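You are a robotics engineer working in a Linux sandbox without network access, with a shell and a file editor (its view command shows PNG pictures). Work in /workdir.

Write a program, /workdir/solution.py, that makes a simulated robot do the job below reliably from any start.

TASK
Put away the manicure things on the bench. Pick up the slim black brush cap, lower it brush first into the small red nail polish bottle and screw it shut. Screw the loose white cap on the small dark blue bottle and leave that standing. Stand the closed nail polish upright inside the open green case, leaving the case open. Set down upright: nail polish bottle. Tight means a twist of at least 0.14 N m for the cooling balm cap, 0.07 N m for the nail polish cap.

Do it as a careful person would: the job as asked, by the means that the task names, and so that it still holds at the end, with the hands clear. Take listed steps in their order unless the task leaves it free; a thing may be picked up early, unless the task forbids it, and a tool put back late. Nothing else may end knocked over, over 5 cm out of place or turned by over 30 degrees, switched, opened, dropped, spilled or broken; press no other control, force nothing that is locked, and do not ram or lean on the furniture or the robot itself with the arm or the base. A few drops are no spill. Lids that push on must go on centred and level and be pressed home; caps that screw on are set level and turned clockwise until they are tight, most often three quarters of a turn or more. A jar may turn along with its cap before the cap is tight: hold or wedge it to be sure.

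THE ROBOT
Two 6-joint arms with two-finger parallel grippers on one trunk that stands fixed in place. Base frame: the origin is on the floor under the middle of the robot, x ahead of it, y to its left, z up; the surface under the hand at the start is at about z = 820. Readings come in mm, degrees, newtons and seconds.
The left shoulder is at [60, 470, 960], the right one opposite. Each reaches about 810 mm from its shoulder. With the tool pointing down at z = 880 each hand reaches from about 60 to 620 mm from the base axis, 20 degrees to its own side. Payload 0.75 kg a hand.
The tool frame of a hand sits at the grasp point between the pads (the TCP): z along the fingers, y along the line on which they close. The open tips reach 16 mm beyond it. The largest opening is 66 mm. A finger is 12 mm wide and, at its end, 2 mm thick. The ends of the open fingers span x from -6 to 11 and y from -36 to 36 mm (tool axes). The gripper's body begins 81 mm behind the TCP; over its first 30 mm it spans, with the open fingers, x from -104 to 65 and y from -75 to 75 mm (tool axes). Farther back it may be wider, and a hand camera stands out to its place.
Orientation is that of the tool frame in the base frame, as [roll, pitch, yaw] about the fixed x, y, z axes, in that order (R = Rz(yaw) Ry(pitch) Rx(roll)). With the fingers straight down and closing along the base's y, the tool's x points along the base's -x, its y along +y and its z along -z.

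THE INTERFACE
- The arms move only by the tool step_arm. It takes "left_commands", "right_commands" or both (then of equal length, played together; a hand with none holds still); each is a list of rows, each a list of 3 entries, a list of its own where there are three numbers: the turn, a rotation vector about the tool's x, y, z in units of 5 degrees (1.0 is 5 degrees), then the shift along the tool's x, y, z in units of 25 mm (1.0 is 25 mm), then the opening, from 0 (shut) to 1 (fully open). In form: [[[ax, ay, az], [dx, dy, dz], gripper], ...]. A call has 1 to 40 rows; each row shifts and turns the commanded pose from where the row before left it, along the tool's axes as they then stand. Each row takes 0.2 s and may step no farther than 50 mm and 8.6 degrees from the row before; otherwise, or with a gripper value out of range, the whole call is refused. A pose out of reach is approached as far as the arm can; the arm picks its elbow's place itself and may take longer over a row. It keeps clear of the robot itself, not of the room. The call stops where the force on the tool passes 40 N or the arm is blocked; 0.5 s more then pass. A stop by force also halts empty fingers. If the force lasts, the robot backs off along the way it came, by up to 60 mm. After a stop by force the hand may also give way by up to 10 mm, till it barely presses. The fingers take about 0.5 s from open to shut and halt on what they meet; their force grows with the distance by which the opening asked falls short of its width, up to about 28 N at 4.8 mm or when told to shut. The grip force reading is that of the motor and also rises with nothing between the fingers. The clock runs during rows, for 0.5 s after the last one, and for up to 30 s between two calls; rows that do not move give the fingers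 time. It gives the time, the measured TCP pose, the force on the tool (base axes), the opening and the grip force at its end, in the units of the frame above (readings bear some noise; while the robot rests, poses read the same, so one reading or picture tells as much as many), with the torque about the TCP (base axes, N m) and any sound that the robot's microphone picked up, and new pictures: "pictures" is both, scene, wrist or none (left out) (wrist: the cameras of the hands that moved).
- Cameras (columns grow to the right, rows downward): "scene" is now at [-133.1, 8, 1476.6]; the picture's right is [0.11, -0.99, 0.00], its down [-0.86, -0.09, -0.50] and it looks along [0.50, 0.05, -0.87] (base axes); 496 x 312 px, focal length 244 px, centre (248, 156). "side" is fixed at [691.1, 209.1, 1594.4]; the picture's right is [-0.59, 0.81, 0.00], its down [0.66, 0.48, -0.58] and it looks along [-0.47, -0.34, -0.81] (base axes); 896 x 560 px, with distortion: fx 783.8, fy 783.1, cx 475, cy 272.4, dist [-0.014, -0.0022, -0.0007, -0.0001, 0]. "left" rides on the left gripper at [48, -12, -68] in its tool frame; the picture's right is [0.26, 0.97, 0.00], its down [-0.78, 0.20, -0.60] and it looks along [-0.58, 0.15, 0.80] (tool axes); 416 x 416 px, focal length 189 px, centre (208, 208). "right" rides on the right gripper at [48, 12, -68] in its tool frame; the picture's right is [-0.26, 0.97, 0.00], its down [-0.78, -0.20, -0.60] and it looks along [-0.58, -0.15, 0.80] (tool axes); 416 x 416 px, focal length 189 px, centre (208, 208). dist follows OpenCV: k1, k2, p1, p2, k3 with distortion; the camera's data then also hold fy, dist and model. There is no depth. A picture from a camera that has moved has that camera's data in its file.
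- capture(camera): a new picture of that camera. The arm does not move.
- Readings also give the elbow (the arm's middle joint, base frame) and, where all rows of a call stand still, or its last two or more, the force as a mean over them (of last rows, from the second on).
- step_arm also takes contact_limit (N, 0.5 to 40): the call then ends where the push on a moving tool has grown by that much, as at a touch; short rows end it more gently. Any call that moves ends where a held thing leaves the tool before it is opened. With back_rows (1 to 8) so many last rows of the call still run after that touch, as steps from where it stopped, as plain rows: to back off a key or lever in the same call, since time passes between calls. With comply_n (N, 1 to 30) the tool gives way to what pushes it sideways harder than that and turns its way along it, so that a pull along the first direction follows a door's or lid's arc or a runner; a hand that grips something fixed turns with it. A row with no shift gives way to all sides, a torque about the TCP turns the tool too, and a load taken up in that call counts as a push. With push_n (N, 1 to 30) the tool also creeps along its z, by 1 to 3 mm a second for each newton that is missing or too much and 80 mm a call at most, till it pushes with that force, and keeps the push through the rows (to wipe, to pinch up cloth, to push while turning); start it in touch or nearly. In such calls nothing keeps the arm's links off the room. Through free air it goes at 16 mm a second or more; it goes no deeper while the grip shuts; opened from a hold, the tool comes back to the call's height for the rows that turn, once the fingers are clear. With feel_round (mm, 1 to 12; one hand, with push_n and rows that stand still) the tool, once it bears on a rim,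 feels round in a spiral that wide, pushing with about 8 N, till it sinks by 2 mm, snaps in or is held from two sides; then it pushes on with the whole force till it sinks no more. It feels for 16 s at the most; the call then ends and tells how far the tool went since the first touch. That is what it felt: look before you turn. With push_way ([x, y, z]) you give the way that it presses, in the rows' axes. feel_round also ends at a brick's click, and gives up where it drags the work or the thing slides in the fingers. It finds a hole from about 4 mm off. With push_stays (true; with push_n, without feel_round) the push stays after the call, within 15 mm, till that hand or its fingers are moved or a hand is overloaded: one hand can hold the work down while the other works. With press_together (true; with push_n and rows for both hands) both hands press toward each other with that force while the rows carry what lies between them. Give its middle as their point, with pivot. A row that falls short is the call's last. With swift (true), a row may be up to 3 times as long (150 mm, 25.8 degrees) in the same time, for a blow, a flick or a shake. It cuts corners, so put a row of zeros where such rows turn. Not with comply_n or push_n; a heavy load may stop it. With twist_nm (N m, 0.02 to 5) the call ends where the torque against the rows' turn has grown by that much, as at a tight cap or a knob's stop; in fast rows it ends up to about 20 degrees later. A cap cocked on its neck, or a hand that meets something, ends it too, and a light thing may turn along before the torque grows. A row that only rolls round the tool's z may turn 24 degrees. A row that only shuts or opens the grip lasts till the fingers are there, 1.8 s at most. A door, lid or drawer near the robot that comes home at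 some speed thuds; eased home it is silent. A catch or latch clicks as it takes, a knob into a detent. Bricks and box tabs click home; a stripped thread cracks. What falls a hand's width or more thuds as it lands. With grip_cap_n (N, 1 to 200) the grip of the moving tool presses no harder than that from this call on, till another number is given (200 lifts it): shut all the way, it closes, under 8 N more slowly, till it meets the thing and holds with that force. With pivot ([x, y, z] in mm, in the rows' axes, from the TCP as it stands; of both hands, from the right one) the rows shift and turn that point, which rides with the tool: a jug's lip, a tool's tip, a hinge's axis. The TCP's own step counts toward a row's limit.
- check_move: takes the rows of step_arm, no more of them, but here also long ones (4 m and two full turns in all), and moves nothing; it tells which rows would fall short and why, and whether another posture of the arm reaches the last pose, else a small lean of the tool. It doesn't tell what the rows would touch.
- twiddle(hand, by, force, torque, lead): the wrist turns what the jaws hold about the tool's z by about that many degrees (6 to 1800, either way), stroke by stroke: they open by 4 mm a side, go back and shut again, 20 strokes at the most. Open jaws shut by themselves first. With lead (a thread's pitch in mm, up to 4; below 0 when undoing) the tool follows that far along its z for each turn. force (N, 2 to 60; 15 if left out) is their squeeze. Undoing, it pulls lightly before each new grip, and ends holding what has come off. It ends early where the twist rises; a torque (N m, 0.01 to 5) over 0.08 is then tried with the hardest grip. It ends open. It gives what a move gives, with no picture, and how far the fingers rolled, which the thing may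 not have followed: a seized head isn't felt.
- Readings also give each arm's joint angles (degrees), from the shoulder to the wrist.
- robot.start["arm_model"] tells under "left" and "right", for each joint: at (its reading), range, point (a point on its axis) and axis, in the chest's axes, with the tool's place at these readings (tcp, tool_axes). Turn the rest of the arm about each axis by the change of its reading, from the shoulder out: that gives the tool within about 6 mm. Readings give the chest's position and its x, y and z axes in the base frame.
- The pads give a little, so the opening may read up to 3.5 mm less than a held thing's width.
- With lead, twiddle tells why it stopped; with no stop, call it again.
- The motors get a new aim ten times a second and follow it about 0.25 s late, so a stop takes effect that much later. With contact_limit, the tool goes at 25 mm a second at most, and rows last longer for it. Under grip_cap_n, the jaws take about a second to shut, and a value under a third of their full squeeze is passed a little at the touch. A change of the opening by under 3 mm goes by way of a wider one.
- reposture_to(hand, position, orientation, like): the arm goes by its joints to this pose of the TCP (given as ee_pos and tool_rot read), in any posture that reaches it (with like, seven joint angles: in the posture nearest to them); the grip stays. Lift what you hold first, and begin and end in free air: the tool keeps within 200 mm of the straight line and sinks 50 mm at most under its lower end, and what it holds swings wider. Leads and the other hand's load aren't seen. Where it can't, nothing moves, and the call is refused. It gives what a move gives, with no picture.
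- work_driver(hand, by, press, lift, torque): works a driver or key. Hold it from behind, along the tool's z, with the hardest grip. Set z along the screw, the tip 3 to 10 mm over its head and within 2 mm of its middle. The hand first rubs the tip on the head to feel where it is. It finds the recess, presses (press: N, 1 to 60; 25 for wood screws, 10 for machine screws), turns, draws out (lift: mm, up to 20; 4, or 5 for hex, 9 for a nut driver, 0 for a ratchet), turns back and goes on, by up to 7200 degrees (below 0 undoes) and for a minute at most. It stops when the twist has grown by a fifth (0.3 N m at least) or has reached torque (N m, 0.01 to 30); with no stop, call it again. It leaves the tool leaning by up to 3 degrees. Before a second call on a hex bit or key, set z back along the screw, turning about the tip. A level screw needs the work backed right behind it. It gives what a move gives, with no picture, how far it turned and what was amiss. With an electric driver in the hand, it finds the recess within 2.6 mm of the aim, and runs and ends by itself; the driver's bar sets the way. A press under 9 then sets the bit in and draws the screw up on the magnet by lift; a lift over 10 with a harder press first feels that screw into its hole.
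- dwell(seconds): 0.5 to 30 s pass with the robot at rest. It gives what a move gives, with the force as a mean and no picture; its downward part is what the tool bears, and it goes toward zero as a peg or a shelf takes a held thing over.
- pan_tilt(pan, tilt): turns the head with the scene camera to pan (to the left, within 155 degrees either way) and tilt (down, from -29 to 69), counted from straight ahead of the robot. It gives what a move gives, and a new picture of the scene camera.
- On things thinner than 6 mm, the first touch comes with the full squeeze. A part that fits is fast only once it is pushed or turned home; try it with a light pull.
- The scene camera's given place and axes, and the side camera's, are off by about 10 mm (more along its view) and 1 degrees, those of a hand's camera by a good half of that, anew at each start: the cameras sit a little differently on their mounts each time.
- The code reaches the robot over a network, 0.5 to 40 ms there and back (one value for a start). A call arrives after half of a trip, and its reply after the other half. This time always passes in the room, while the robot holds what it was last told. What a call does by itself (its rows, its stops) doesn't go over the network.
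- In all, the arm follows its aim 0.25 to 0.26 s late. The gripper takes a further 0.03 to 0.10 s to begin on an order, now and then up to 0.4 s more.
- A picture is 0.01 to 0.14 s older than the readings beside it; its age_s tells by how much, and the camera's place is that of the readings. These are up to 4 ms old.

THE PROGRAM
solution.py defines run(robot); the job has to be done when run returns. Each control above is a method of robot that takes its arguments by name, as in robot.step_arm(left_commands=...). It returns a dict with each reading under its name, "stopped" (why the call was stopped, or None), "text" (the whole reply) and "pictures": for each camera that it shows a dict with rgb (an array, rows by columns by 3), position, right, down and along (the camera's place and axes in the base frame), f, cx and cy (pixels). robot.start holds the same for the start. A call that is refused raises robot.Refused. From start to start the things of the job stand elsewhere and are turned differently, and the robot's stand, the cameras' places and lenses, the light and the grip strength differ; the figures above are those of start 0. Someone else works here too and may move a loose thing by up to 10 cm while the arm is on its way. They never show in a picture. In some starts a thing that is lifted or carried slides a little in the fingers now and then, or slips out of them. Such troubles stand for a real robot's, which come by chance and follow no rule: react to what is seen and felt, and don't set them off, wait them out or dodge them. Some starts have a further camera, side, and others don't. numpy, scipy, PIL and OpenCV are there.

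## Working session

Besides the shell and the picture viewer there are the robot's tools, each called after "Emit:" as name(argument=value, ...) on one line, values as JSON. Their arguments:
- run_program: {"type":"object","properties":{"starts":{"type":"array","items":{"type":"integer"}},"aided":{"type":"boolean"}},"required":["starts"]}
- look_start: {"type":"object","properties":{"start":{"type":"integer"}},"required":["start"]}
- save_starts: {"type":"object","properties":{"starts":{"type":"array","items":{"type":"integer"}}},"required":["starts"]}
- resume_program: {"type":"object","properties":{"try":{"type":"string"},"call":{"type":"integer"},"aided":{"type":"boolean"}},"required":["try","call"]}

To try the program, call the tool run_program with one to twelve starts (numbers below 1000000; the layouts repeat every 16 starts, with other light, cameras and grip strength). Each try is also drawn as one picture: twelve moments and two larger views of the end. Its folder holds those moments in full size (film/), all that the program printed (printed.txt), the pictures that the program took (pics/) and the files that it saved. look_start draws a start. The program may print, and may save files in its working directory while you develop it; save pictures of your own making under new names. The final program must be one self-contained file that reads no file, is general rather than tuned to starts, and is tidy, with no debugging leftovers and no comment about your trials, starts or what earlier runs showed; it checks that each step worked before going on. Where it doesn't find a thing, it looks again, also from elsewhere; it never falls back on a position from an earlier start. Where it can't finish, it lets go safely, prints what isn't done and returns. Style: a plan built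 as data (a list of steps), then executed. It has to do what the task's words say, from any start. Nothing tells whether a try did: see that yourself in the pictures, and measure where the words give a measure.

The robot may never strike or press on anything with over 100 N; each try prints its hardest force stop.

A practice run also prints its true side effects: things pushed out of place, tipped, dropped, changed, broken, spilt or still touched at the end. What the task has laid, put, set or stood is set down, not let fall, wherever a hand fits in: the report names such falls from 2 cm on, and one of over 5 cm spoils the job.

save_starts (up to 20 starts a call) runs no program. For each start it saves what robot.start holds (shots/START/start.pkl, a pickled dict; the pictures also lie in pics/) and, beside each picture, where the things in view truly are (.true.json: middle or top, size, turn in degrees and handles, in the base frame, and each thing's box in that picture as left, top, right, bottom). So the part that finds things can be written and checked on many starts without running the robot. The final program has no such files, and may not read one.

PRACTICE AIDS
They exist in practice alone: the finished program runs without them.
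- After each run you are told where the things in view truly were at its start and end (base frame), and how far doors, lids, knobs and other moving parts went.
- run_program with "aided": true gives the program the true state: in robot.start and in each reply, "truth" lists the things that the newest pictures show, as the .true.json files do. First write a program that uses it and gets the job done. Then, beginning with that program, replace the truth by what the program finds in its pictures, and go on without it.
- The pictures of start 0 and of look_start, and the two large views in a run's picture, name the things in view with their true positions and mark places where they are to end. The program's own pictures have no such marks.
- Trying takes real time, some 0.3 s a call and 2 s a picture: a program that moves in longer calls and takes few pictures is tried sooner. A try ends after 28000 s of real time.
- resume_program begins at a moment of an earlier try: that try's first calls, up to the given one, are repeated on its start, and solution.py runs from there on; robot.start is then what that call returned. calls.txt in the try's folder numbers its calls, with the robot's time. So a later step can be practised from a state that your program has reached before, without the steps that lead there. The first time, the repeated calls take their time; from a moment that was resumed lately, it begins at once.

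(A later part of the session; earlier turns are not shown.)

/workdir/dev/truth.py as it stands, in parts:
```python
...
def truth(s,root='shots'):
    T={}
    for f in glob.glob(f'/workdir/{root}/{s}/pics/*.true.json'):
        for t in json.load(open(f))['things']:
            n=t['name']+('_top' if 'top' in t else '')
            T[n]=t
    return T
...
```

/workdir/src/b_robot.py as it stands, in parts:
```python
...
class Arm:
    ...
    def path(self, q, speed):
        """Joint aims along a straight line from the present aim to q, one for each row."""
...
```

```bash
cd /workdir && cat src/c_calib.py
```

```text
# --------------------------------------------------- pictures and calibration

# Joint offsets, camera place, camera turn and sag terms: how far each may be off.
CALIBRATION_SPREAD = np.array([1.2, 0.7, 0.7, 3, 2, 4] + [5] * 3 + [0.5] * 3 + [0.3, 0.2, 0.06, 0.2, 0.06])
BENCH_ABOUT = 820.0

# The straight edges of a finger's outline near its tip: x, y beyond the half opening, z.
FINGER_EDGES = np.array([[[13.0, 12.26, -8.46], [8.09, 1.98, 15.54]],
                         [[6.5, 0.17, 15.54], [-1.72, 0.14, 15.54]],
                         [[-1.72, 0.14, 15.54], [-14.51, 3.63, -20.46]]])
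FINGER_BODY = np.array([[8.1, 0, 15.6], [8.1, 2, 15.6], [-1.8, 0, 15.6], [-1.8, 2, 15.6],
                        [17.5, 21.5, -30], [17.5, 4.5, -30], [-18, 4.5, -30], [-18, 21.5, -30],
                        [22, 32, -50], [22, 6.5, -50], [-22, 6.5, -50], [-22, 32, -50]])


def finger(points, side, width):
    return (points + [0, width / 2, 0]) * [1, side, 1]


def sample(image, pixels):
    return map_coordinates(image, [pixels[..., 1], pixels[..., 0]], order=1, mode="nearest")


def find_edges(image, pixels, normals, reach, either_way=False):
    """Along each normal, the nearby place where the image rises most, and that rise."""
    t = np.arange(-reach - 2, reach + 2.01, 0.25)
    values = sample(image, pixels[:, None] + t[:, None] * normals[:, None])
    rise, t = values[:, 8:] - values[:, :-8], t[4:-4]
    rise = abs(rise) if either_way else rise
    best = np.argmax((rise * (1 - 0.3 * abs(t) / reach))[:, 4:-4], 1) + 4
    peak = rise[np.arange(len(pixels)), best]
    weight = np.maximum(rise - 0.5 * peak[:, None], 0) * (abs(np.arange(len(t)) - best[:, None]) <= 7)
    offset = (weight * t).sum(1) / (weight.sum(1) + 1e-9)
    return pixels + normals * offset[:, None], peak


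class View:
    """A picture of a hand camera, balanced so that the bench is white."""

    def __init__(self, arm, picture):
        self.arm, self.q, self.width = arm, arm.q.copy(), arm.width
        self.f = picture["f"]
        self.centre = np.array([picture["cx"], picture["cy"]]) - 0.5
        rgb = np.asarray(picture["rgb"], np.float32)
        self.size = np.array(rgb.shape[1::-1])
        upper = rgb[:rgb.shape[0] // 2].reshape(-1, 3)
        light = upper[upper.mean(1) >= np.percentile(upper.mean(1), 50)]
        self.rgb = rgb / np.median(light, 0)
        self.grey = self.rgb.mean(2)
        self.smooth = cv2.GaussianBlur(self.rgb, (0, 0), 0.8)
        self.tint = np.ptp(self.smooth, axis=2) / (self.grey + 1e-3)
        self.rough = cv2.morphologyEx(self.smooth.mean(2), cv2.MORPH_GRADIENT, np.ones((3, 3)))
        self.bench = (self.grey > 0.45) & (self.tint < 0.2)
        self.update()

    def update(self):
        self.tool = self.arm.tool_at(self.q)
        self.camera = self.tool @ self.arm.eye()
        self.hidden = self.fingers()
        self.cues, self.masks = {}, {}

    def cue(self, tone):
        if tone not in self.cues:
            self.cues[tone] = self.rgb @ np.float32(tone.cue)
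        return self.cues[tone]

    def tinted(self, tone):
        if tone not in self.masks:
            self.masks[tone] = tone.test(*cv2.split(self.smooth)) & ~self.hidden
        return self.masks[tone]

    def blobs(self, tone):
        """The pixels that speak for a thing of this tone; a white one shows by its edges alone."""
        if not tone.either_way:
            return self.tinted(tone)
        return cv2.erode(np.uint8(self.tinted(tone)), np.ones((9, 9))) * np.clip(self.rough / 0.05 - 0.7, 0, 1)

    def project(self, points, camera=None):
        camera = camera or self.camera
        local = (np.asarray(points) - camera.p) @ camera.R
        return local[..., :2] / np.maximum(local[..., 2:], 1.0) * self.f + self.centre

    def on_level(self, pixels, z, camera=None):
        """Where the rays through these pixels meet the level z."""
        camera = camera or self.camera
        flat = (np.asarray(pixels) - self.centre) / self.f
        rays = np.concatenate([flat, np.ones(flat.shape[:-1] + (1,))], -1) @ camera.R.T
        return camera.p + rays * (z - camera.p[2]) / np.minimum(rays[..., 2:], -1e-3)

    def inside(self, pixels, margin=2):
        return np.all((pixels > margin) & (pixels < self.size - 1 - margin), -1)

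    def shows(self, pixels):
        """Which pixels lie in the picture and clear of the fingers."""
        shown = self.inside(pixels, 4)
        shown[shown] = ~self.hidden[tuple(np.round(pixels[shown]).astype(int).T[::-1])]
        return shown

    def sees(self, point):
        return angle_between(point - self.camera.p, self.camera.R[:, 2]) < 56

    def fingers(self, grow=2):
        """Mask of what the hand's own fingers hide."""
        mask = np.zeros(self.grey.shape, np.uint8)
        for side in (-1, 1):
            pixels = self.project(finger(FINGER_BODY, side, self.width), self.arm.eye())
            cv2.fillConvexPoly(mask, cv2.convexHull(np.round(pixels).astype(np.int32)), 1)
        return cv2.dilate(mask, np.ones((2 * grow + 1,) * 2, np.uint8)) > 0

    def from_above(self, images, corner, shape, z, step=1.0):
        """Resample images on a level grid; the last result marks the cells that are seen well."""
        x, y = np.meshgrid(corner[0] + step * np.arange(shape[1]), corner[1] + step * np.arange(shape[0]))
        pixels = self.project(np.stack([x, y, np.full_like(x, z)], -1)).astype(np.float32)
        steep = np.hypot(x - self.camera.p[0], y - self.camera.p[1]) < 1.5 * (self.camera.p[2] - z)
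        maps = [cv2.remap(np.float32(image), pixels[..., 0], pixels[..., 1], cv2.INTER_LINEAR)
                for image in images]
        return maps + [steep & self.inside(pixels)]


class Grain:
    """The grain of the bench top as one view shows it, at 1 mm a cell."""

    SIZE = 420

    def __init__(self, view, z):
        self.view, self.z = view, z
        self.corner = np.round(view.on_level(view.centre * [1, 0.62], z)[:2]) - self.SIZE // 2
        clean = cv2.erode(np.uint8(view.bench), np.ones((7, 7), np.uint8))
        shade, clean, seen = view.from_above([np.log(view.rgb[..., 1:].mean(2) + 0.02), clean],
                                             self.corner, (self.SIZE,) * 2, z)
        self.valid = np.float32((clean > 0.99) & seen)
        fine, coarse = (cv2.GaussianBlur(shade * self.valid, (0, 0), s)
                        / (cv2.GaussianBlur(self.valid, (0, 0), s) + 1e-6) for s in (1.2, 4.0))
        self.image = np.clip((fine - coarse) * self.valid, -0.04, 0.04)

    def match(self, other, search, half=16):
        """Pixels of the two views that show the same spots of the bench, or None."""
        dx, dy = (self.corner - other.corner).astype(int)
        wide, found = half + search, []
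        for y, x in itertools.product(range(half, self.SIZE - half, 22), repeat=2):
            u, v = x + dx, y + dy
            if min(u, v) < wide or max(u, v) >= self.SIZE - wide:
                continue
            patch = np.s_[y - half:y + half + 1, x - half:x + half + 1]
            if (self.valid[patch].mean() < 0.9
                    or other.valid[v - half:v + half + 1, u - half:u + half + 1].mean() < 0.75):
                continue
            score = cv2.matchTemplate(other.image[v - wide:v + wide + 1, u - wide:u + wide + 1],
                                      self.image[patch], cv2.TM_CCOEFF_NORMED)
            _, best, _, (i, j) = cv2.minMaxLoc(score)
            if best < 0.6 or not (0 < i < 2 * search and 0 < j < 2 * search):
                continue
            s = score[j - 1:j + 2, i - 1:i + 2].astype(float)
            mixed = (s[2, 2] + s[0, 0] - s[0, 2] - s[2, 0]) / 4
            curve = [[s[1, 2] + s[1, 0] - 2 * best, mixed], [mixed, s[2, 1] + s[0, 1] - 2 * best]]
            if np.linalg.det(curve) > 1e-9:
                fine = -np.linalg.solve(curve, [s[1, 2] - s[1, 0], s[2, 1] - s[0, 1]]) / 2
                found.append([x, y, x + i - search + fine[0], y + j - search + fine[1]])
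        if len(found) < 8:
            return None
        found = np.array(found) + np.tile(self.corner, 2)
        _, good = cv2.findHomography(found[:, :2], found[:, 2:], cv2.RANSAC, 1.2)
        if good is None or good.sum() < 8:
            return None
        found = found[good.ravel() > 0]
        z = np.full(len(found), self.z)
        return self.view.project(np.c_[found[:, :2], z]), other.view.project(np.c_[found[:, 2:], z])


def finger_outline(view, eye):
    """Points on the fingers' straight edges (tool frame), their pixels and outward normals."""
    points, normals = [], []
    for side in (-1, 1):
        for a, b in finger(FINGER_EDGES, side, view.width):
            along = unit(np.diff(view.project([a, b], eye), axis=0)[0])
            parts = np.linspace(0.15, 0.85, 5 if a[2] == b[2] else 10)
            points += [a + part * (b - a) for part in parts]
            normals += [-side * np.array([along[1], -along[0]])] * len(parts)
    return np.array(points), view.project(points, eye), np.array(normals)


class Calibration:
    """Fits both arms' errors and the bench's height to the bench's grain and the fingers' outlines."""

    def __init__(self, arms):
        self.arms = list(arms.values())
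        self.z = BENCH_ABOUT
        self.views, self.matches, self.outlines = [], [], []

    def find_mount(self, arm, views):
        """Place the camera on its hand from pictures of the open, empty fingers."""
        def contrast(shift):
            eye = Pose(arm.mount.p + shift, arm.mount.R)
            total = 0.0
            for view, (points, _, normals) in zip(views, outlines):
                pixels = view.project(points, eye)
                total += np.sum(np.minimum(sample(view.grey, pixels + 3 * normals), 0.6)
                                - np.minimum(sample(view.grey, pixels - 3 * normals), 0.6))
            return total

        outlines = [finger_outline(view, arm.mount) for view in views]
        grid = itertools.product(np.arange(-15, 16, 2.0), np.arange(-14, 15, 2.0), range(-15, 16, 5))
        arm.errors[6:9] = max(grid, key=contrast)
        for reach in (5, 3, 2):
            edges = [self.finger_edges(view, reach) for view in views]
            arm.errors, _ = least_squares(
                lambda e: np.concatenate([self.finger_misfit(edge, e) for edge in edges]),
                arm.errors, CALIBRATION_SPREAD, centre=np.zeros_like(arm.errors))
        self.outlines += edges

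    @staticmethod
    def finger_edges(view, reach):
        points, pixels, normals = finger_outline(view, view.arm.eye())
        found, rise = find_edges(view.grey, pixels, normals, reach)
        good = (rise > 0.25) & (sample(view.grey, found - 2 * normals) < 0.4)
        return view, points[good], found[good], normals[good]

    @staticmethod
    def finger_misfit(edge, errors):
        view, points, found, normals = edge
        return np.sum((view.project(points, view.arm.eye(errors)) - found) * normals, 1) / 0.5

    def add(self, views, searches=(4,)):
        """Match new views with the nearest others and fit everything anew."""
        older, kept = list(self.views), list(self.matches)
        self.views += views
        for search in searches:
            for view in views:
                view.update()
            spots = np.array([v.on_level(v.centre * [1, 0.6], self.z) for v in self.views])
            pairs = set()
            for i in range(len(older), len(self.views)):
                order = [j for j in np.argsort(np.linalg.norm(spots - spots[i], axis=1)) if j != i]
                across = [j for j in order if self.views[j].arm is not self.views[i].arm]
                pairs |= {(min(i, j), max(i, j)) for j in order[:4] + across[:1]}
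            grains = {i: Grain(self.views[i], self.z) for i in set(itertools.chain(*pairs))}
            found = [(self.views[i], self.views[j], grains[i].match(grains[j], search)) for i, j in pairs]
            self.matches = kept + [match for match in found if match[2]]
            self.fit(scale=2.0 if search < 10 else 6.0, rounds=3 if search < 10 else 7)

    def fit(self, scale, rounds):
        n = len(CALIBRATION_SPREAD)

        def misfit(x):
            errors = {arm: x[k * n:(k + 1) * n] for k, arm in enumerate(self.arms)}
            eyes = {arm: arm.eye(e) for arm, e in errors.items()}
            cameras = {v: v.arm.tool_at(v.q, errors[v.arm]) @ eyes[v.arm] for v in self.views}
            parts = [(b.project(a.on_level(in_a, x[-1], cameras[a]), cameras[b]) - in_b).ravel() / 1.5
                     for a, b, (in_a, in_b) in self.matches]
            return np.concatenate(parts + [self.finger_misfit(e, errors[e[0].arm]) for e in self.outlines])

        x = np.concatenate([arm.errors for arm in self.arms] + [[self.z]])
        x, _ = least_squares(misfit, x, np.r_[CALIBRATION_SPREAD, CALIBRATION_SPREAD, 3.0], rounds, scale,
                             centre=np.r_[np.zeros(2 * n), BENCH_ABOUT])
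        for k, arm in enumerate(self.arms):
            arm.errors = x[k * n:(k + 1) * n]
        self.z = x[-1]
        self.error = 1.5 * float(np.median(abs(misfit(x))))
        for view in self.views:
            view.update()
```

```bash
cd /workdir && cat src/d_shapes.py src/e_world.py; cat dev/lib.py dev/a15.py dev/x.py dev/mk.sh
```

```text
# -------------------------------------------------------- shapes of the things

class Tone:
    """A colour: a test for its pixels, and a mix of channels that rises across its outline."""

    def __init__(self, test, cue, weakest, either_way=False):
        self.test, self.cue, self.weakest, self.either_way = test, np.array(cue), weakest, either_way


GREY = [1 / 3] * 3
RED = Tone(lambda r, g, b: (r > 1.7 * g + 0.03) & (r > 1.45 * b), [-1, 1, 0], 0.12)
BLUE = Tone(lambda r, g, b: (b > 1.45 * r + 0.02) & (b > 1.2 * g), [1, 0, -0.3], 0.12)
GREEN = Tone(lambda r, g, b: (g > 1.07 * r) & (g > 1.14 * b) & (r > 0.88 * b), [0.5, -1, 0.5], 0.05)
BLACK = Tone(lambda r, g, b: (r + g + b < 1.0) & (abs(r - b) < 0.09) & (abs(r - g) < 0.06), GREY, 0.12)
WHITE = Tone(lambda r, g, b: (g > 0.3) & (abs(r - g) < 0.15 * g) & (b > 0.88 * g) & (b < 1.3 * g),
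             GREY, 0.05, either_way=True)
HOLE = Tone(None, [1, 0, 0], 0.12)

CIRCLE = np.array([[np.cos(a), np.sin(a)] for a in np.arange(32) * np.pi / 16])


def subdivide(points, step=4.0):
    """The same polyline with its points at most a step apart."""
    points = np.asarray(points, float)
    pieces = [np.linspace(a, b, int(norm(b - a) / step) + 1, endpoint=False)
              for a, b in zip(points, points[1:])]
    return np.vstack(pieces + [points[-1:]])


def sweep(loop, *profile):
    """The surface made by a loop that is scaled and raised as the (scale, z) pairs tell."""
    size = np.abs(loop).max()
    return np.vstack([np.c_[loop * radius / size, np.full(len(loop), z)]
                      for radius, z in subdivide(np.array(profile) * [size, 1])])


def cushion(half, bulge):
    """A square whose sides bulge outward."""
    t = np.linspace(-1, 1, 9)[:-1]
    side = np.c_[half - bulge * t * t, (half - bulge) * t]
    return np.vstack([side @ yaw(angle)[:2, :2].T for angle in (0, 90, 180, 270)])


def rounded(a, b, radius):
    """A rectangle with half sides a and b and round corners."""
    loop = radius * CIRCLE + np.sign(CIRCLE[np.arange(32) // 8 * 8 + 4]) * [a - radius, b - radius]
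    return subdivide(np.r_[loop, loop[:1]], 5.0)[:-1]


class Shape:
    """A form that stands on z = 0: convex parts and upward rims, each a pair of points and tone.

    It looks the same after a turn by its period, in degrees; that of a round one is 1.
    """

    def __init__(self, parts, rims=(), period=1):
        self.parts, self.rims, self.period = list(parts), list(rims), period
        self.points = np.vstack([points for points, _ in parts])
        self.height = self.points[:, 2].max()
        self.radius = np.abs(self.points[:, :2]).max()
        self.middle = UP * self.height / 2

    def topped(self, cap, z):
        """This shape with a cap whose foot is at the height z."""
        def raised(items):
            return [(points + UP * z, tone) for points, tone in items]
        return Shape(self.parts + raised(cap.parts), raised(cap.rims), self.period)


SQUARE, OBLONG = cushion(13.1, 2.4), rounded(49.7, 34, 17)
LID_HINGE = Pose([0, 34, 37.7], turn([-120, 0, 0])) @ Pose([0, -34, 0])
POLISH = Shape([(sweep(SQUARE, (0.92, 0), (1, 2), (1, 31), (0.86, 33), (0.3, 35.5)), RED)],
               [(sweep(SQUARE, (0.3, 35.5)), HOLE)], period=90)
BRUSH = Shape([(sweep(CIRCLE, (7.3, 28.3), (7.3, 58.2), (6.2, 59.7)), BLACK),
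               (sweep(CIRCLE[::4], (1.5, 0), (1.7, 9)), RED)])
BALM = Shape([(sweep(CIRCLE, (15, 0), (15.6, 2), (15.6, 36), (14, 41), (11.5, 47)), BLUE),
              (sweep(CIRCLE, (8.4, 52), (8.4, 68.3)), BLUE)])
BALM_CAP = Shape([(sweep(CIRCLE, (11.45, 0), (11.45, 17.4)), WHITE)], [(sweep(CIRCLE, (11.45, 17.4)), WHITE)])
CASE = Shape([(sweep(OBLONG, (1, 0), (1, 35.7)), GREEN),
              (LID_HINGE(sweep(OBLONG, (1, -1.3), (1, 2.3), (0.05, 2.3))), GREEN)], period=360)


# --------------------------------------------------- fitting shapes to pictures

class Sighting:
    """How a shape at a pose should look in a view, and the edges found along that outline."""

    def __init__(self, shape, pose, view, reach):
        self.view, self.tried, self.hulls = view, 0, []
        above = pose.inverse()(view.camera.p)[2] - 10
        rims = [(points, tone) for points, tone in shape.rims if points[0, 2] < above]
        for points, tone in shape.parts + rims:
            pixels = np.float32(view.project(pose(points)))
            order = cv2.convexHull(pixels, returnPoints=False).ravel()
            self.hulls.append((points[order], pixels[order], tone))
        del self.hulls[len(self.hulls) * int(view.sees(pose(shape.middle))):]
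        self.parts = self.hulls[:len(shape.parts)]
        found = [[np.zeros((0, n))] for n in (3, 2, 2)]
        for k, (corners, pixels, tone) in enumerate(self.hulls):
            points, normals = self.along(corners, pixels)
            spots = view.project(pose(points))
            keep = view.shows(spots)
            for j, (_, other, _) in enumerate(self.parts):
                if j != k < len(self.parts):
                    keep &= [cv2.pointPolygonTest(other, spot, True) < -1.5 for spot in spots.tolist()]
            if keep.any():
                edges, rise = find_edges(view.cue(tone), spots[keep], normals[keep], reach, tone.either_way)
                for column, values in zip(found, (points[keep], edges, normals[keep])):
                    column.append(values[rise > tone.weakest])
                self.tried += keep.sum()
        self.points, self.edges, self.normals = map(np.vstack, found)

    @staticmethod
    def along(corners, pixels):
        """Points about two pixels apart along a hull, and its outward normals there."""
        steps = np.roll(pixels, -1, 0) - pixels
        lengths = np.linalg.norm(steps, axis=1) + 1e-6
        ends = np.r_[0, np.cumsum(lengths)]
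        at = np.linspace(0.1, ends[-1], int(np.clip(ends[-1] / 2, 8, 90)), endpoint=False)
        i = np.clip(np.searchsorted(ends, at) - 1, 0, len(steps) - 1)
        part = ((at - ends[i]) / lengths[i])[:, None]
        points = corners[i] + part * (np.roll(corners, -1, 0)[i] - corners[i])
        return points, steps[i][:, ::-1] * [1, -1] / lengths[i][:, None]

    def misfit(self, pose):
        return np.sum((self.view.project(pose(self.points)) - self.edges) * self.normals, 1)

    def colour_share(self):
        """How much of what lies inside the outline has the shape's colours."""
        right, whole = np.zeros((2,) + self.view.grey.shape, bool)
        for _, pixels, tone in self.parts:
            inside = cv2.fillConvexPoly(np.zeros(whole.shape, np.uint8), np.int32(np.round(pixels)), 1) > 0
            whole |= inside & ~self.view.hidden
            right |= inside & self.view.tinted(tone)
        return right.sum() / (whole.sum() + 1)


def fit_shape(shape, views, pose, spread, reaches=(6, 3, 2), axes=np.eye(3)):
    """Fit a shape's pose to its outline in some views, and score how well they bear it out (0 to 1).

    The spread tells how far it may shift along and turn about the given axes.
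    """
    spread = np.array(spread, float)
    if shape.period == 1:
        spread[3:] *= abs(pose.R[:, 2] @ axes) < 0.95
    free, middle = np.flatnonzero(spread), pose(shape.middle)

    def posed(x):
        change = np.zeros(6)
        change[free] = x
        R = turn(axes @ change[3:]) @ pose.R
        return Pose(middle + axes @ change[:3] - R @ shape.middle, R)

    def misfit(x):
        at = posed(x)
        return np.concatenate([sighting.misfit(at) for sighting in sightings]) / 0.6

    x = np.zeros(len(free))
    for reach in reaches:
        sightings = [Sighting(shape, posed(x), view, reach) for view in views]
        if sum(len(sighting.points) for sighting in sightings) < 10:
            return pose, 0.0
        x, _ = least_squares(misfit, x, spread[free], 3, scale=reach / 2, centre=np.zeros(len(free)))
    scores = sorted(np.sum(abs(s.misfit(posed(x))) < 1) / max(s.tried, 24) * min(1, s.colour_share() / 0.65)
                    for s in sightings)
    return posed(x), float(np.mean(scores[len(scores) // 3:]))


# ------------------------------------------------------ what is on the bench

OPEN, CAPPED, SCREWED, TIGHT = range(4)
ON_BENCH = [10, 10, 0.4, 0, 0, 15]  # how far a resting thing's fit may shift and turn
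SEEN = 0.45  # the score from which a fit counts as the thing

# Where the fingers take a thing: the height on its axis, the width there, and whether it has flats.
Grip = collections.namedtuple("Grip", "height width square")


class Thing:
    """One of the job's things. It rests at a pose, or an arm holds it."""

    def __init__(self, name, shape, grip=None, foot=0.0):
        self.name, self.shape, self.grip, self.foot = name, shape, grip, foot
        self.pose = self.arm = self.in_hand = None

    @property
    def grips(self):
        return [self.grip]

    @property
    def upright(self):
        return self.pose.R[2, 2] > 0.95


class Bottle(Thing):
    """A bottle, which takes in its cap once that is on: the cap's foot is then at the height seat."""

    def __init__(self, name, shape, grip, cap, seat, torque):
        super().__init__(name, shape, grip)
        self.cap, self.seat, self.torque = cap, seat, torque
        self.bare, self.closed = shape, shape.topped(cap.shape, seat)
        self.cap_grip = cap.grip._replace(height=cap.grip.height + seat)
        self.stage = OPEN

    def reach_stage(self, stage):
        self.stage, self.shape = stage, self.closed if stage > OPEN else self.bare

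    @property
    def grips(self):
        return [self.grip] + [self.cap_grip] * (self.stage >= SCREWED)


def best_views(views, point, count=4):
    """The nearest views that show a point."""
    showing = [view for view in views if view.sees(point) and view.shows(view.project([point]))[0]]
    return sorted(showing, key=lambda view: norm(view.camera.p - point))[:count]


def likely_places(views, tone, size, z):
    """Places on the level z where the views agree on a blob of this tone and size, best first."""
    corner, cells, step = np.array([200.0, -500.0]), (334, 160), 3.0
    votes, seen = np.zeros((2,) + cells, np.float32)
    for view in views:
        blob, hidden, near = view.from_above([view.blobs(tone), view.hidden], corner, cells, z, step)
        votes += blob * near
        seen += near * (1 - hidden)
    votes /= np.maximum(seen, 1)
    blobs = cv2.GaussianBlur(votes, (0, 0), size / step / 2) - cv2.GaussianBlur(votes, (0, 0), size / step * 1.3)
    rows, columns = np.nonzero((blobs == cv2.dilate(blobs, np.ones((7, 7)))) & (blobs > 0.02))
    order = np.argsort(-blobs[rows, columns])
    return [np.r_[corner + step * np.array([columns[i], rows[i]]), z] for i in order]


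def find(shape, views, bench, fallen=False, near=None):
    """Search some views for a shape that stands on the bench, or lies on it; gives its pose and score."""
    core, tone = shape.parts[0]
    middle = UP * (core[:, 2].min() + core[:, 2].max()) / 2
    if fallen:
        rests = [Pose(UP * shape.radius, yaw(angle) @ turn([0, 90, 0])) for angle in range(0, 360, 30)]
    else:
        rests = [Pose(R=yaw(angle)) for angle in range(0, shape.period, 30)]
    places = likely_places(views, tone, shape.radius, bench + rests[0](middle)[2])
    places = [place for place in places if near is None or norm((place - near)[:2]) < 300]
    coarse = 14 if shape.radius > 30 else 6
    best = None, 0.0
    for place in places[:6]:
        nearest = best_views(views, place)
        starts = [rest.shifted(place - rest(middle)) for rest in rests]
        fits = [fit_shape(shape, nearest[:2], start, ON_BENCH, (coarse, coarse, 4)) for start in starts]
        fit = fit_shape(shape, nearest, max(fits, key=lambda fit: fit[1])[0], ON_BENCH, (3, 2))
        best = max(best, fit, key=lambda fit: fit[1])
    return best


def clutter_cells(views, bench, things, step=6.0):
    """The spots of the bench that are taken by anything but the job's things."""
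    corner, cells = np.array([280.0, -500.0]), (168, 72)
    bare, seen = np.zeros((2,) + cells)
    for view in views:
        known = np.uint8(view.hidden)
        for thing in things:
            if view.sees(thing.pose.p):
                pixels = np.int32(view.project(thing.pose(thing.shape.points)))
                cv2.fillConvexPoly(known, cv2.convexHull(pixels), 1)
        known = cv2.dilate(known, np.ones((9, 9)))
        plain = cv2.morphologyEx(np.uint8((view.grey > 0.72) & (view.tint < 0.12) & (view.rough < 0.08)),
                                 cv2.MORPH_OPEN, np.ones((7, 7)))
        plain, known, near = view.from_above([plain, known], corner, cells, bench + 3, step)
        bare += plain * near * (known == 0)
        seen += near * (known == 0)
    taken = np.uint8((seen >= 2) & (bare < np.minimum(1.5, 0.3 * seen)))
    _, labels, stats, _ = cv2.connectedComponentsWithStats(taken)
    spots = corner + step * np.argwhere(taken & (stats[labels, cv2.CC_STAT_AREA] >= 6))[:, ::-1]
    own = cKDTree(np.vstack([thing.pose(thing.shape.points)[:, :2] for thing in things]))
    return spots[own.query(spots)[0] > 16]
import glob,pickle,sys,time,json
sys.path.insert(0,'/workdir/dev')
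for _f in sorted(glob.glob('/workdir/src/*.py')): exec(compile(open(_f).read(),_f,'exec'))
np.set_printoptions(precision=2,suppress=True,linewidth=170)
def load003(s):
    L=pickle.load(open(f'/workdir/runs/003_start{s}/log.pkl','rb')); arms={h:Arm(h,L[0]['r']) for h in HANDS}; Vs=[]
    for l in L[1:]:
        for h in HANDS:
            if h in l['r']['pictures']:
                arms[h].read(l['r']); v=View(arms[h],l['r']['pictures'][h]); v.tag=l['tag']; Vs.append(v)
    return arms,Vs
from truth import truth
def calibrated(s):
    arms,Vs=load003(s); E,z=pickle.load(open(f'/workdir/dev/cal{s}.pkl','rb'))
    for h in HANDS: arms[h].errors=E[h]
    for v in Vs: v.update()
    return arms,Vs,z
def crop(v,P,half=24,out=240,marks=()):
    c=v.project(P); k=out/(2*half); M=np.array([[k,0,out/2-k*c[0]],[0,k,out/2-k*c[1]]])
    im=cv2.warpAffine(np.uint8(np.clip(v.rgb*215,0,255)),M,(out,out),flags=cv2.INTER_CUBIC)
    for pts,col in marks:
        for u in np.atleast_2d(pts): cv2.circle(im,tuple(np.round((M@[*u,1])*4).astype(int)),4,col,-1,cv2.LINE_AA,2)
    return im
def sheet(ims,n,name='/workdir/v/a.png'):
    ims=ims+[ims[0]*0]*(-len(ims)%n); cv2.imwrite(name,np.vstack([np.hstack(ims[i:i+n]) for i in range(0,len(ims),n)])[...,::-1])
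exec(open('/workdir/dev/lib.py').read())
N={'nail polish bottle':POLISH,'nail polish cap':BRUSH,'cooling balm bottle':BALM,'cooling balm cap':BALM_CAP,'travel soap case':CASE}
_f=fit_shape; LOG=[]
def fit_shape(sh,vs,p,sp,re=(6,3,2),**k):
    r=_f(sh,vs,p,sp,re,**k)
    if re==(3,2): LOG.append(r[1])
    return r
ims=[]
for s in (0,6,10,12,14):
    arms,Vs,z=calibrated(s); V=[v for v in Vs if v.tag in ('survey','roll')]; V=V[:10]+V[10::2][:3]+V[11::2][:3]; T=truth(s); things=[]
    for n,sh in N.items():
        t=time.time(); LOG.clear(); p,sc=find(sh,V,z); th=Thing(n,sh); th.pose=p; things.append(th)
        print(s,n[-11:],(p.p[:2]-T[n]['centre'][:2]).round(1),'%.0f'%wrap(bearing(p.R[:,0])-T[n]['yaw'],sh.period),np.round(LOG,2),'%.1fs'%(time.time()-t))
    C=clutter_cells(V,z,things); im=np.full((240,500,3),255,np.uint8)
    for c in C: cv2.circle(im,(int(250-c[1]/2),int(360-c[0]/2)),2,(0,0,0),-1)
    for th in things:
        for c in th.pose(th.shape.points): im[int(np.clip(360-c[0]/2,0,239)),int(250-c[1]/2)]=(255,0,0)
    ims.append(im)
sheet(ims,3)
# experiment harness
import os
class X:
    def __init__(s,robot,state=None):
        s.robot=robot; s.pics=[]; s.n=0; s.log=[]
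        if state:
            d=pickle.load(open(state,'rb')); s.rig=Rig.__new__(Rig); s.rig.robot=robot; s.rig.arms=d['arms']; s.z=d['z']; s.T=d['T']; s.rig.note(robot.start)
            for a in s.rig.arms.values(): a.__dict__.setdefault('slack',np.zeros(6)); a.__dict__.pop('aim',0)
        else:
            s.rig=Rig(robot); s.T={}; s.survey()
        s.L,s.R=s.rig.arms['left'],s.rig.arms['right']
    def survey(s):
        rig=s.rig; L,R=rig.arms['left'],rig.arms['right']; F=turn([0,-20,0])@DOWN; V=[]; W=[]
        for x,yr,yl in [(310,-320,70),(310,-200,200),(310,-70,330),(410,-90,330),(410,-300,90)]:
            rig.move({R:Pose([x,yr,1030],F),L:Pose([x,yl,1030],F)},170,2); V+=[rig.look(a) for a in(L,R)]
        for roll,g in [(-100,66),(0,45),(100,66)]:
            L.grip=R.grip=g
            rig.move({a:a.facing([350,200*a.side,980],0,-a.side*roll) for a in(L,R)},170,2); W+=[rig.look(a) for a in(L,R)]
        C=Calibration(rig.arms)
        for a in(L,R): C.find_mount(a,[v for v in W if v.arm is a])
        C.add(V+W,(28,4)); s.z=C.z; s.V=V+W; print('cal',C.error,C.z)
        for n,sh in [('nail polish bottle',POLISH),('cooling balm bottle',BALM),('nail polish cap',BRUSH),('cooling balm cap',WHITE),('travel soap case',CASE)]:
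            t=[t for t in s.robot.start['truth'] if t['name']==n and 'centre' in t][0]
            s.T[n]=Pose(np.r_[t['centre'][:2],s.z],yaw(t['yaw'])); s.refit(n,sh,[v for v in s.V if norm(v.camera.p-s.T[n].p)<340],(8,4,2))
    def refit(s,n,sh,vs,reaches=(4,2),zs=.01):
        P=s.T[n]; place=lambda x,v:Pose(P.p+[x[0],x[1],x[3]],P.R@yaw(x[2]))
        x,share=fit_shape(sh,vs,place,[10,10,10 if sh in(POLISH,CASE) else .01,zs],reaches); s.T[n]=place(x,None); print('fit',n,x,'%.2f'%share)
    def save(s,name): pickle.dump(dict(arms=s.rig.arms,z=s.z,T=s.T),open(name,'wb')); print('STATE',name,'t',s.rig.reply.get('clock'))
    def show(s,a,tag=''):
        r=s.rig.reply; p=a.pose
        print(tag,'t%.1f'%r['clock'],'p',(p.p-[0,0,s.z]).round(1),'tilt',np.degrees(p.R[:2,2]).round(1),'q6 %.1f lag6 %.2f'%(a.q[5],a.aim[5]-a.q[5]),'F',a.force.round(0),'Mz %.2f'%a.moment[2],'w',a.width,r[a.hand+'_grasp_force'],r['stopped'] or '',[l for l in r['text'].split('\n') if 'sound' in l.lower() or 'heard' in l.lower()] or '')
    def truth(s,*names):
        print('   truth',[(t['name'][-10:],t['centre'],t['yaw'],t['tilt'])+tuple((k,t[k]) for k in t if k not in('name','centre','yaw','tilt','size','foot_top_z','box')) for t in s.rig.reply.get('truth',[]) if t['name'] in names and 'centre' in t])
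    def snap(s,a,P,half=45):
        v=s.rig.look(a); d=(np.array(P)-v.camera.p)@v.camera.R[:,2]; im=crop(v,P,half*189/d,260)[::-1,::-1].copy()
        cv2.putText(im,str(len(s.pics)),(3,14),0,.5,(255,0,255),1); s.pics.append(im); s.log.append(v); return v
    def done(s,n=6):
        if s.pics: sheet(s.pics,n,'sheet.png'); sheet(s.pics,n)
        pickle.dump(s.log,open('views.pkl','wb'))
#!/bin/bash
# build an experiment
cd /workdir; (cat src/*.py; sed '/^for _f in/d' dev/lib.py; cat dev/x.py $1; echo; echo 'import __main__
for _k in ("Arm","Chain","Pose","View"): globals()[_k].__module__="__main__"; setattr(__main__,_k,globals()[_k])') > solution.py
```

```bash
cd /workdir && cat dev/e7.py dev/e8.py dev/e9.py dev/e10.py; ls runs shots shots/0 shots/0/pics 2>/dev/null; cat shots/0/pics/000_scene.true.json | head -80
```

```text
def run(robot):
    x=X(robot,'/workdir/dev/s0_over.pkl'); rig,L,R=x.rig,x.L,x.R; B='nail polish cap'; P='nail polish bottle'
    try:
        R.grip=0
        rig.move({R:R.pose.shifted([0,0,30])}); rig.move({L:L.facing([330,70,990],40)}); rig.move({L:L.facing([385,10,925],40,swerve=0)})
        x.T[P]=Pose([463,-89.5,x.z],yaw(-163)); r=x.T[P].p; vs=[]
        for roll in(-20,-130):
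            rig.settle(R,R.facing(r+[0,0,112],0,roll),2,height=4); vs.append(x.snap(R,r+[0,0,30]))
        x.truth(B,P)
        t=[t for t in rig.reply['truth'] if t['name']==P][0] if 'truth' in rig.reply else None
        if t: x.T[P].R=yaw(t['yaw'])
        x.refit(P,POLISH,vs,(8,4,2),zs=2); r=x.T[P].p
        for dz in(41,33,24,16,10):
            e=rig.settle(R,R.facing([r[0],r[1],x.z+52+dz],0,-130),.5,(0,0,52),60,1.5); x.show(R,'%d %.1f'%(rig.tries,e)); x.snap(R,r+[0,0,35],30); x.snap(L,r+[0,0,45]); x.truth(B,P)
        x.save('/workdir/dev/s0_in.pkl')
        for i in range(5):
            rig.play({R:R.path(R.chain.inverse(R.chain.forward(R.aim).shifted([0,0,-2.5])),20)},2); x.show(R,'down'); x.truth(B,P)
        x.snap(R,r+[0,0,35],30); x.snap(L,r+[0,0,45])
        print(rig.reply['text'])
    finally: x.done()
def run(robot):
    x=X(robot,'/workdir/dev/s0_in.pkl'); rig,L,R=x.rig,x.L,x.R; B='nail polish cap'; P='nail polish bottle'; r=x.T[P].p
    def tr():
        T={t['name']:t for t in rig.reply['truth'] if 'centre' in t}; return ' '.join('%s %s/%s'%(T[n]['centre'],T[n]['yaw'],T[n]['tilt']) for n in(B,P) if n in T).replace('.0','')
    def sh(tag): p=R.pose; print(tag,'%.0f'%R.q[5],(p.p-[r[0],r[1],x.z]).round(1),R.force.round(0),'%.2f'%R.moment[2],tr(),rig.reply['stopped'] or '')
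    try:
        Z=[[0,0,0],[0,0,0],0]
        rig.note(robot.step_arm(right_commands=[Z]*5,push_n=10)); sh('push'); print(rig.reply['text'].split('\n')[0][:200])
        for i in range(14):
            rig.note(robot.step_arm(right_commands=[[[0,0,2],[0,0,0],0]]*2+[Z]*2,push_n=10)); sh('')
        x.snap(R,r+[0,0,35],30); x.snap(L,r+[0,0,45])
    finally: x.done()
def run(robot):
    x=X(robot,'/workdir/dev/s0_in.pkl'); rig,L,R=x.rig,x.L,x.R; B='nail polish cap'; P='nail polish bottle'; r=x.T[P].p
    def tr():
        T={t['name']:t for t in rig.reply['truth'] if 'centre' in t}; return ' '.join('%s %s/%s'%(T[n]['centre'],T[n]['yaw'],T[n]['tilt']) for n in(B,P) if n in T).replace('.0','')
    def sh(tag): print(tag,'%.0f'%R.q[5],R.force.round(0),'%.2f'%(R.moment@R.pose.R[:,2]),L.width,tr(),rig.reply['stopped'] or '',[l for l in rig.reply['text'].split('\n') if 'sound' in l.lower() or 'heard' in l.lower()] or '')
    try:
        R.grip=0; L.grip=66
        rig.move({L:L.facing([300,200,1000],40)})
        body=R.pose.inverse()@Pose([R.pose.p[0],R.pose.p[1],x.z],yaw(92))
        rig.move({R:R.pose.shifted([-10,-10,50])},60); rig.move({R:R.facing([330,-130,1000],0,0)}); x.snap(R,R.pose([0,0,40])); sh('lift')
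        M=np.array([300,0,1000.]); u=unit([0,1,-1]); w=unit([0,-1,-1]); base=turn([45,0,0])@yaw(90)@DOWN
        rolls=[k for k in range(-100,-10) if abs(wrap(bearing((base@yaw(k)@body.R)[0,:2]),90))<.6]; print(rolls)
        A=Pose(M-u*(body.p[2]-17),base@yaw(rolls[0])); H=Pose(M,np.c_[-u,np.cross(w,-u),w])
        print(R.joints_for(A).round(0),L.joints_for(H).round(0))
        rig.move({R:A,L:H.shifted(-70*w)}); rig.settle(R,A,1.5,height=2); x.snap(L,M); x.snap(R,M)
        rig.settle(L,H,1.5,speed=60,height=2); x.snap(L,M); sh('at')
        rig.set_grip(L,0,3); x.snap(L,M); x.snap(R,M); sh('held'); x.save('/workdir/dev/s0_air.pkl')
        Z=[[0,0,0],[0,0,0],0]
        for i in range(18):
            rig.note(robot.step_arm(right_commands=[[[0,0,1],[0,0,0],0],Z])); sh('')
        x.snap(L,M); x.snap(R,M)
        im=robot.capture(camera='side')['pictures']['side']['rgb']; x.pics.append(cv2.resize(im[60:460,200:600],(260,260)))
    finally: x.done(5)
def run(robot):
    x=X(robot,'/workdir/dev/s0_cal.pkl'); rig,L,R=x.rig,x.L,x.R; B='cooling balm cap'; P='cooling balm bottle'; r=x.T[P].p; c=x.T[B].p
    def tr():
        T={t['name']:t for t in rig.reply.get('truth',[]) if 'centre' in t}; return ' '.join('%s %s/%s'%(T[n]['centre'],T[n]['yaw'],T[n]['tilt']) for n in(B,P) if n in T).replace('.0','')
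    def sh(tag): print(tag,'%.0f'%R.q[5],(R.pose.p-[r[0],r[1],x.z]).round(1),R.force.round(0),'%.2f'%(R.moment@R.pose.R[:,2]),R.width,tr(),rig.reply['stopped'] or '',[l for l in rig.reply['text'].split('\n') if 'sound' in l.lower() or 'heard' in l.lower()] or '')
    try:
        rig.move({L:L.facing([330,200,1000],30)})
        g=R.facing(r+[0,0,30],25); rig.settle(R,g.shifted([0,0,60]),3,height=5); v=x.snap(R,r+[0,0,35]); x.refit(P,BALM,[v],(8,4,2)); r=x.T[P].p; sh('above')
        g=R.facing(r+[0,0,30],25); R.grip=56; rig.settle(R,g,1,speed=60,height=1.5); x.snap(R,r+[0,0,35]); rig.set_grip(R,0,3); sh('grip'); x.snap(R,r+[0,0,35])
        d=np.array([-5,-65,0]); rig.move({R:g.shifted([0,0,25])},60); rig.move({R:g.shifted(d+[0,0,25])},60); sh('carried')
        rig.settle(R,g.shifted(d+[0,0,8]),2,height=2)
        for i in range(5): rig.shift(R,[0,0,-2.5]); sh('down'); 
        rig.set_grip(R,56,3); sh('open'); rig.move({R:g.shifted(d+[0,0,70])},60); x.T[P]=x.T[P].shifted(d)
        rig.settle(R,R.facing(c+[0,0,70],0,-60),2,height=4); v=x.snap(R,c+[0,0,10]); x.refit(B,WHITE,[v]); c=x.T[B].p
        R.grip=40; rig.settle(R,R.facing(c+[0,0,30],0,-130),1,height=2); rig.settle(R,R.facing(c+[0,0,18],0,-130),.6,speed=40); x.snap(R,c+[0,0,10],30)
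        rig.set_grip(R,27); rig.set_grip(R,0,3); sh('cap'); x.snap(R,c+[0,0,10],30); h=R.pose.p[2]-x.z
        rig.move({R:R.facing(c+[0,-10,110],0,-130)},60); r=x.T[P].p; rig.move({L:L.facing([350,40,945],40,swerve=0)})
        rig.settle(R,R.facing(r+[0,0,68+h+15],0,-130),1,height=2); v=x.snap(R,r+[0,0,60]); w=x.snap(L,r+[0,0,60]); x.refit(P,BALM,[v,w],(8,4,2)); r=x.T[P].p
        rig.settle(R,R.facing(r+[0,0,68+h+3],0,-130),.5,(0,0,18),40); x.snap(R,r+[0,0,60]); x.snap(L,r+[0,0,60]); sh('over'); x.save('/workdir/dev/s0_blue.pkl')
        Z=[[0,0,0],[0,0,0],0]
        for i in range(3): rig.note(robot.step_arm(right_commands=[Z]*5,push_n=8)); sh('push')
        x.snap(R,r+[0,0,60]); x.snap(L,r+[0,0,60])
        for i in range(7): rig.note(robot.step_arm(right_commands=[[[0,0,2],[0,0,0],0]]*4+[Z]*2,push_n=10)); sh('')
        x.snap(R,r+[0,0,60]); x.snap(L,r+[0,0,60])
    finally: x.done(5)
runs:
002_start0
003_start0
003_start10
003_start12
003_start14
003_start6
004_start0
005_start0
006_start0
007_start0
008_start0
009_start0
010_start0
011_start0
012_start0

shots:
0
1
10
11
12
13
14
15
2
3
4
5
6
7
8
9

shots/0:
pics
start.pkl

shots/0/pics:
000_left.json
000_left.png
000_left.true.json
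000_right.json
000_right.png
000_right.true.json
000_scene.json
000_scene.png
000_scene.true.json
000_side.json
000_side.png
000_side.true.json
{"time_s": 0.0, "things": [{"name": "nail polish bottle", "centre": [462.0, -185.0, 837.0], "size": [29.0, 27.0, 35.0], "yaw": -163.0, "tilt": 0, "foot_top_z": [820.0, 855.0], "box": [319, 103, 330, 115]}, {"name": "cooling balm bottle", "centre": [430.0, -12.0, 854.0], "size": [32.0, 32.0, 68.0], "yaw": -52.0, "tilt": 0, "foot_top_z": [820.0, 888.0], "box": [269, 100, 279, 119]}, {"name": "travel soap case", "top": [339.0, 160.0, 823.0], "size": [90.0, 58.0], "yaw": 179.0}, {"name": "travel soap case lid", "centre": [338.0, 108.0, 887.0], "handles": [[338.0, 90.0, 919.0]], "moves": "turns", "axis": [1.0, -0.01, 0.0], "pivot": [339.0, 126.0, 858.0], "now": 120.0, "shut_open": [0.0, 140.0], "box": [228, 106, 242, 139]}, {"name": "travel soap case", "centre": [339.0, 160.0, 838.0], "size": [100.0, 68.0, 36.0], "yaw": 179.0, "tilt": 0, "foot_top_z": [820.0, 856.0], "box": [207, 114, 231, 146]}, {"name": "cooling balm cap", "centre": [340.0, 0.0, 829.0], "size": [23.0, 23.0, 18.0], "yaw": -90.0, "tilt": 0, "foot_top_z": [820.0, 838.0], "box": [265, 131, 272, 140]}, {"name": "hand soap pump", "centre": [554.0, 250.0, 975.0], "handles": [[565.0, 250.0, 982.0]], "moves": "slides", "axis": [0.0, 0.0, -1.0], "now": -0.0, "shut_open": [0.0, 12.0], "box": [194, 42, 204, 51]}, {"name": "nail polish cap", "centre": [400.0, -200.0, 850.0], "size": [15.0, 15.0, 60.0], "yaw": -90.0, "tilt": 0, "foot_top_z": [820.0, 880.0], "box": [328, 114, 336, 127]}, {"name": "hand soap bottle", "centre": [565.0, 250.0, 886.0], "size": [64.0, 64.0, 132.0], "yaw": -90.0, "tilt": 0, "foot_top_z": [820.0, 952.0], "box": [195, 68, 215, 89]}, {"name": "mouthwash cap",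 "centre": [555.0, 370.0, 982.0], "size": [38.0, 38.0, 18.0], "yaw": -90.0, "tilt": 0, "foot_top_z": [973.0, 991.0], "box": [156, 41, 169, 51]}, {"name": "mouthwash bottle", "centre": [555.0, 370.0, 904.0], "size": [60.0, 60.0, 168.0], "yaw": -90.0, "tilt": 0, "foot_top_z": [820.0, 988.0], "box": [157, 47, 183, 88]}, {"name": "lipstick cap", "centre": [540.0, -270.0, 871.0], "size": [21.0, 20.0, 42.0], "yaw": -90.0, "tilt": 0, "foot_top_z": [850.0, 892.0]}, {"name": "wax pot", "centre": [590.0, -72.0, 864.0], "size": [152.0, 94.0, 89.0], "yaw": -110.0, "tilt": 0, "foot_top_z": [820.0, 909.0], "box": [272, 59, 299, 90]}, {"name": "nail tip stand", "centre": [640.0, 155.0, 833.0], "size": [100.0, 36.0, 26.0], "yaw": -90.0, "tilt": 0, "foot_top_z": [820.0, 846.0], "box": [221, 68, 239, 75]}, {"name": "makeup sponge", "centre": [555.0, -200.0, 834.0], "corners": [[581.0, -200.0, 834.0], [555.0, -173.0, 834.0], [529.0, -200.0, 834.0], [555.0, -227.0, 834.0]], "top_z": 848.0, "box": [320, 85, 334, 97]}, {"name": "lipstick", "centre": [540.0, -270.0, 853.0], "size": [21.0, 21.0, 66.0], "yaw": -90.0, "tilt": 0, "foot_top_z": [820.0, 886.0]}]}
```

View /workdir/start0/pics/000_side.png

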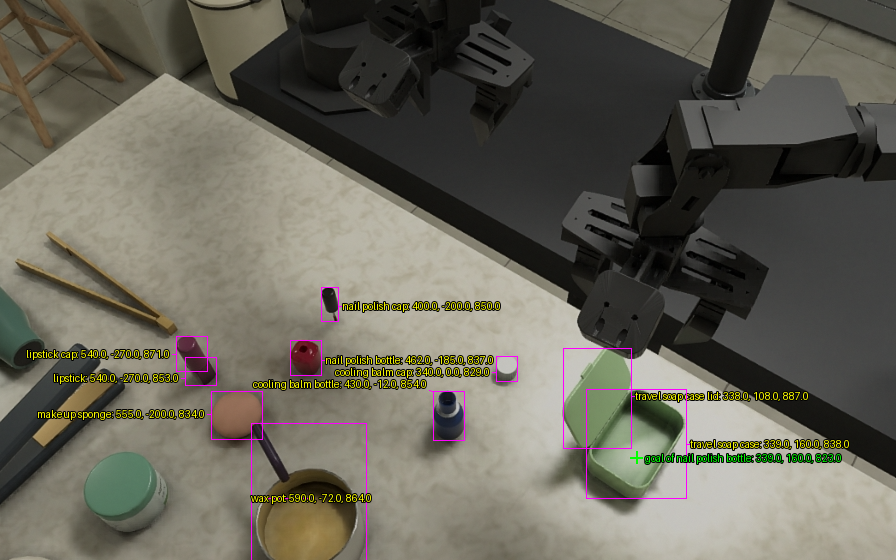

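View /workdir/v/a.png

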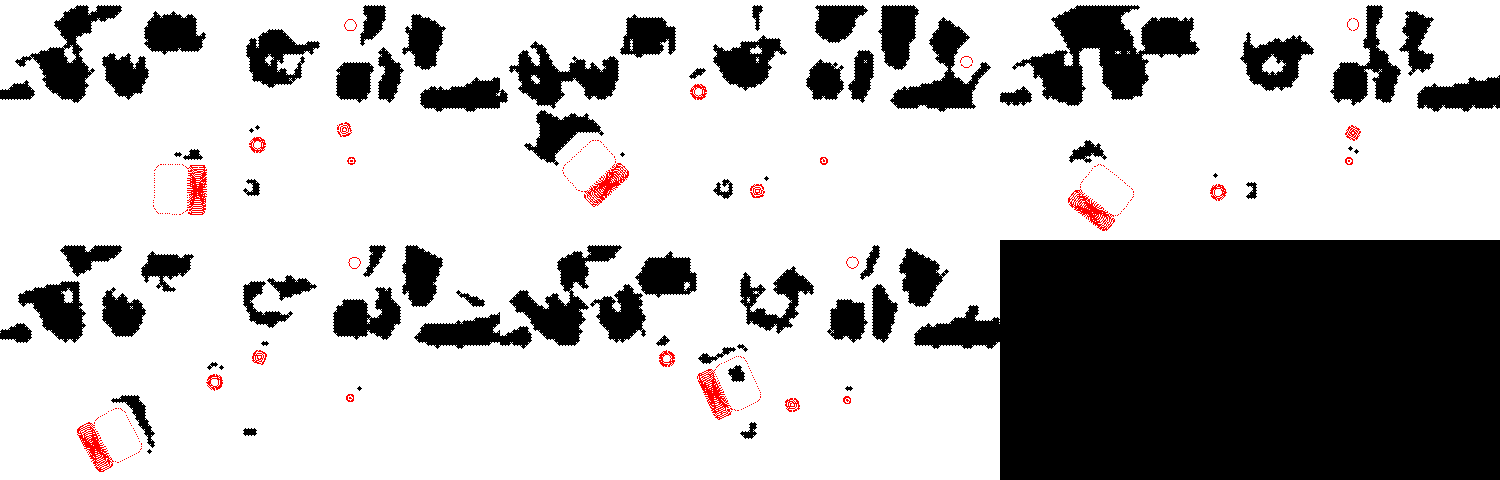

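```bash
cd /workdir && cat dev/truth.py; python3 - <<'E'
import sys; sys.path.insert(0,'dev')
from truth import truth
for s in range(16):
    T=truth(s)
    f=lambda n:(str([int(v) for v in T[n]['centre'][:2]])+' %4d'%T[n]['yaw']).ljust(17) if n in T else '-'*17
    print('%2d'%s,*[f(n) for n in ('nail polish bottle','nail polish cap','cooling balm bottle','cooling balm cap','travel soap case')], [(k[:8],[int(v) for v in t['centre'][:2]]) for k,t in T.items() if 'centre' in t and t['centre'][0]<545 and k not in ('nail polish bottle','nail polish cap','cooling balm bottle','cooling balm cap','travel soap case','travel soap case lid')])
E
```

```text
import json,glob,pickle
def truth(s,root='shots'):
    T={}
    for f in glob.glob(f'/workdir/{root}/{s}/pics/*.true.json'):
        for t in json.load(open(f))['things']:
            n=t['name']+('_top' if 'top' in t else '')
            T[n]=t
    return T
def start(s): return pickle.load(open(f'/workdir/shots/{s}/start.pkl','rb'))
 0 [462, -185] -163  [400, -200]  -90  [430, -12]  -52   [340, 0]  -90     [339, 160]  179   [('lipstick', [540, -270]), ('lipstick', [540, -270])]
 1 [363, -170]  -97  [450, -200]  -90  [465, 43]  151    [390, 0]  -90     [366, 170]   77   []
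 2 [434, -89]   98   [450, -200]  -90  [484, -51] -102   [390, 0]  -90     [477, 217]  -65   []
 3 [456, 37]  172    [400, -200]  -90  [394, -43]  140   [340, 0]  -90     [362, 250]  -97   [('lipstick', [540, -270]), ('lipstick', [540, -270]), ('towel to', [522, -455])]
 4 [462, -155]   57  [450, -200]  -90  [391, -80]   12   [390, 0]  -90     [395, 282] -165   []
 5 [347, -192]  -17  [400, -200]  -90  [415, -32] -173   [340, 0]  -90     [433, 166]  -99   [('lipstick', [540, -270]), ('lipstick', [540, -270])]
 6 [339, -17]   13   [400, -150]  -90  [538, 101]   39   [340, 50]  -90    [376, 307]  -49   [('lipstick', [540, -220]), ('lipstick', [540, -220]), ('towel to', [522, -405])]
 7 [416, -96]  -74   [400, -150]  -90  [369, 121]   98   [340, 50]  -90    [393, 254]   38   [('lipstick', [540, -220]), ('lipstick', [540, -220])]
 8 [448, -132]  -64  [400, -200]  -90  [385, -86]  -59   [340, 0]  -90     [372, 301] -117   [('lipstick', [540, -270]), ('lipstick', [540, -270])]
 9 [354, -38]  -63   [400, -150]  -90  [521, 130]  171   [340, 50]  -90    [368, 236]  113   [('lipstick', [540, -220]), ('lipstick', [540, -220])]
10 [456, -208] -121  [400, -200]  -90  [338, 62]  -95    [340, 0]  -90     [321, 280]  -39   [('lipstick', [540, -270]), ('lipstick', [540, -270])]
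11 [451, -138]  150  [450, -250]  -90  [520, -59]   14   [390, -50]  -90   [399, 128] -104   [('middle b', [510, 99])]
12 [482, -19] -114   [400, -200]  -90  [432, 70] -112    [340, 0]  -90     [335, 241]   16   [('lipstick', [540, -270]), ('lipstick', [540, -270])]
13 [401, -118]  -95  [400, -200]  -90  [453, -19]   23   [340, 0]  -90     [462, 285]  -84   [('lipstick', [540, -270]), ('lipstick', [540, -270]), ('towel to', [522, -455])]
14 [391, -90] -164   [400, -200]  -90  [485, 161] -166   [340, 0]  -90     [435, 19]   24    [('lipstick', [540, -270]), ('lipstick', [540, -270])]
15 [353, -252]  101  [400, -250]  -90  [445, -87]   49   [340, -50]  -90   [268, 111]   10   [('lipstick', [540, -320]), ('lipstick', [540, -320]), ('towel to', [522, -505])]
```

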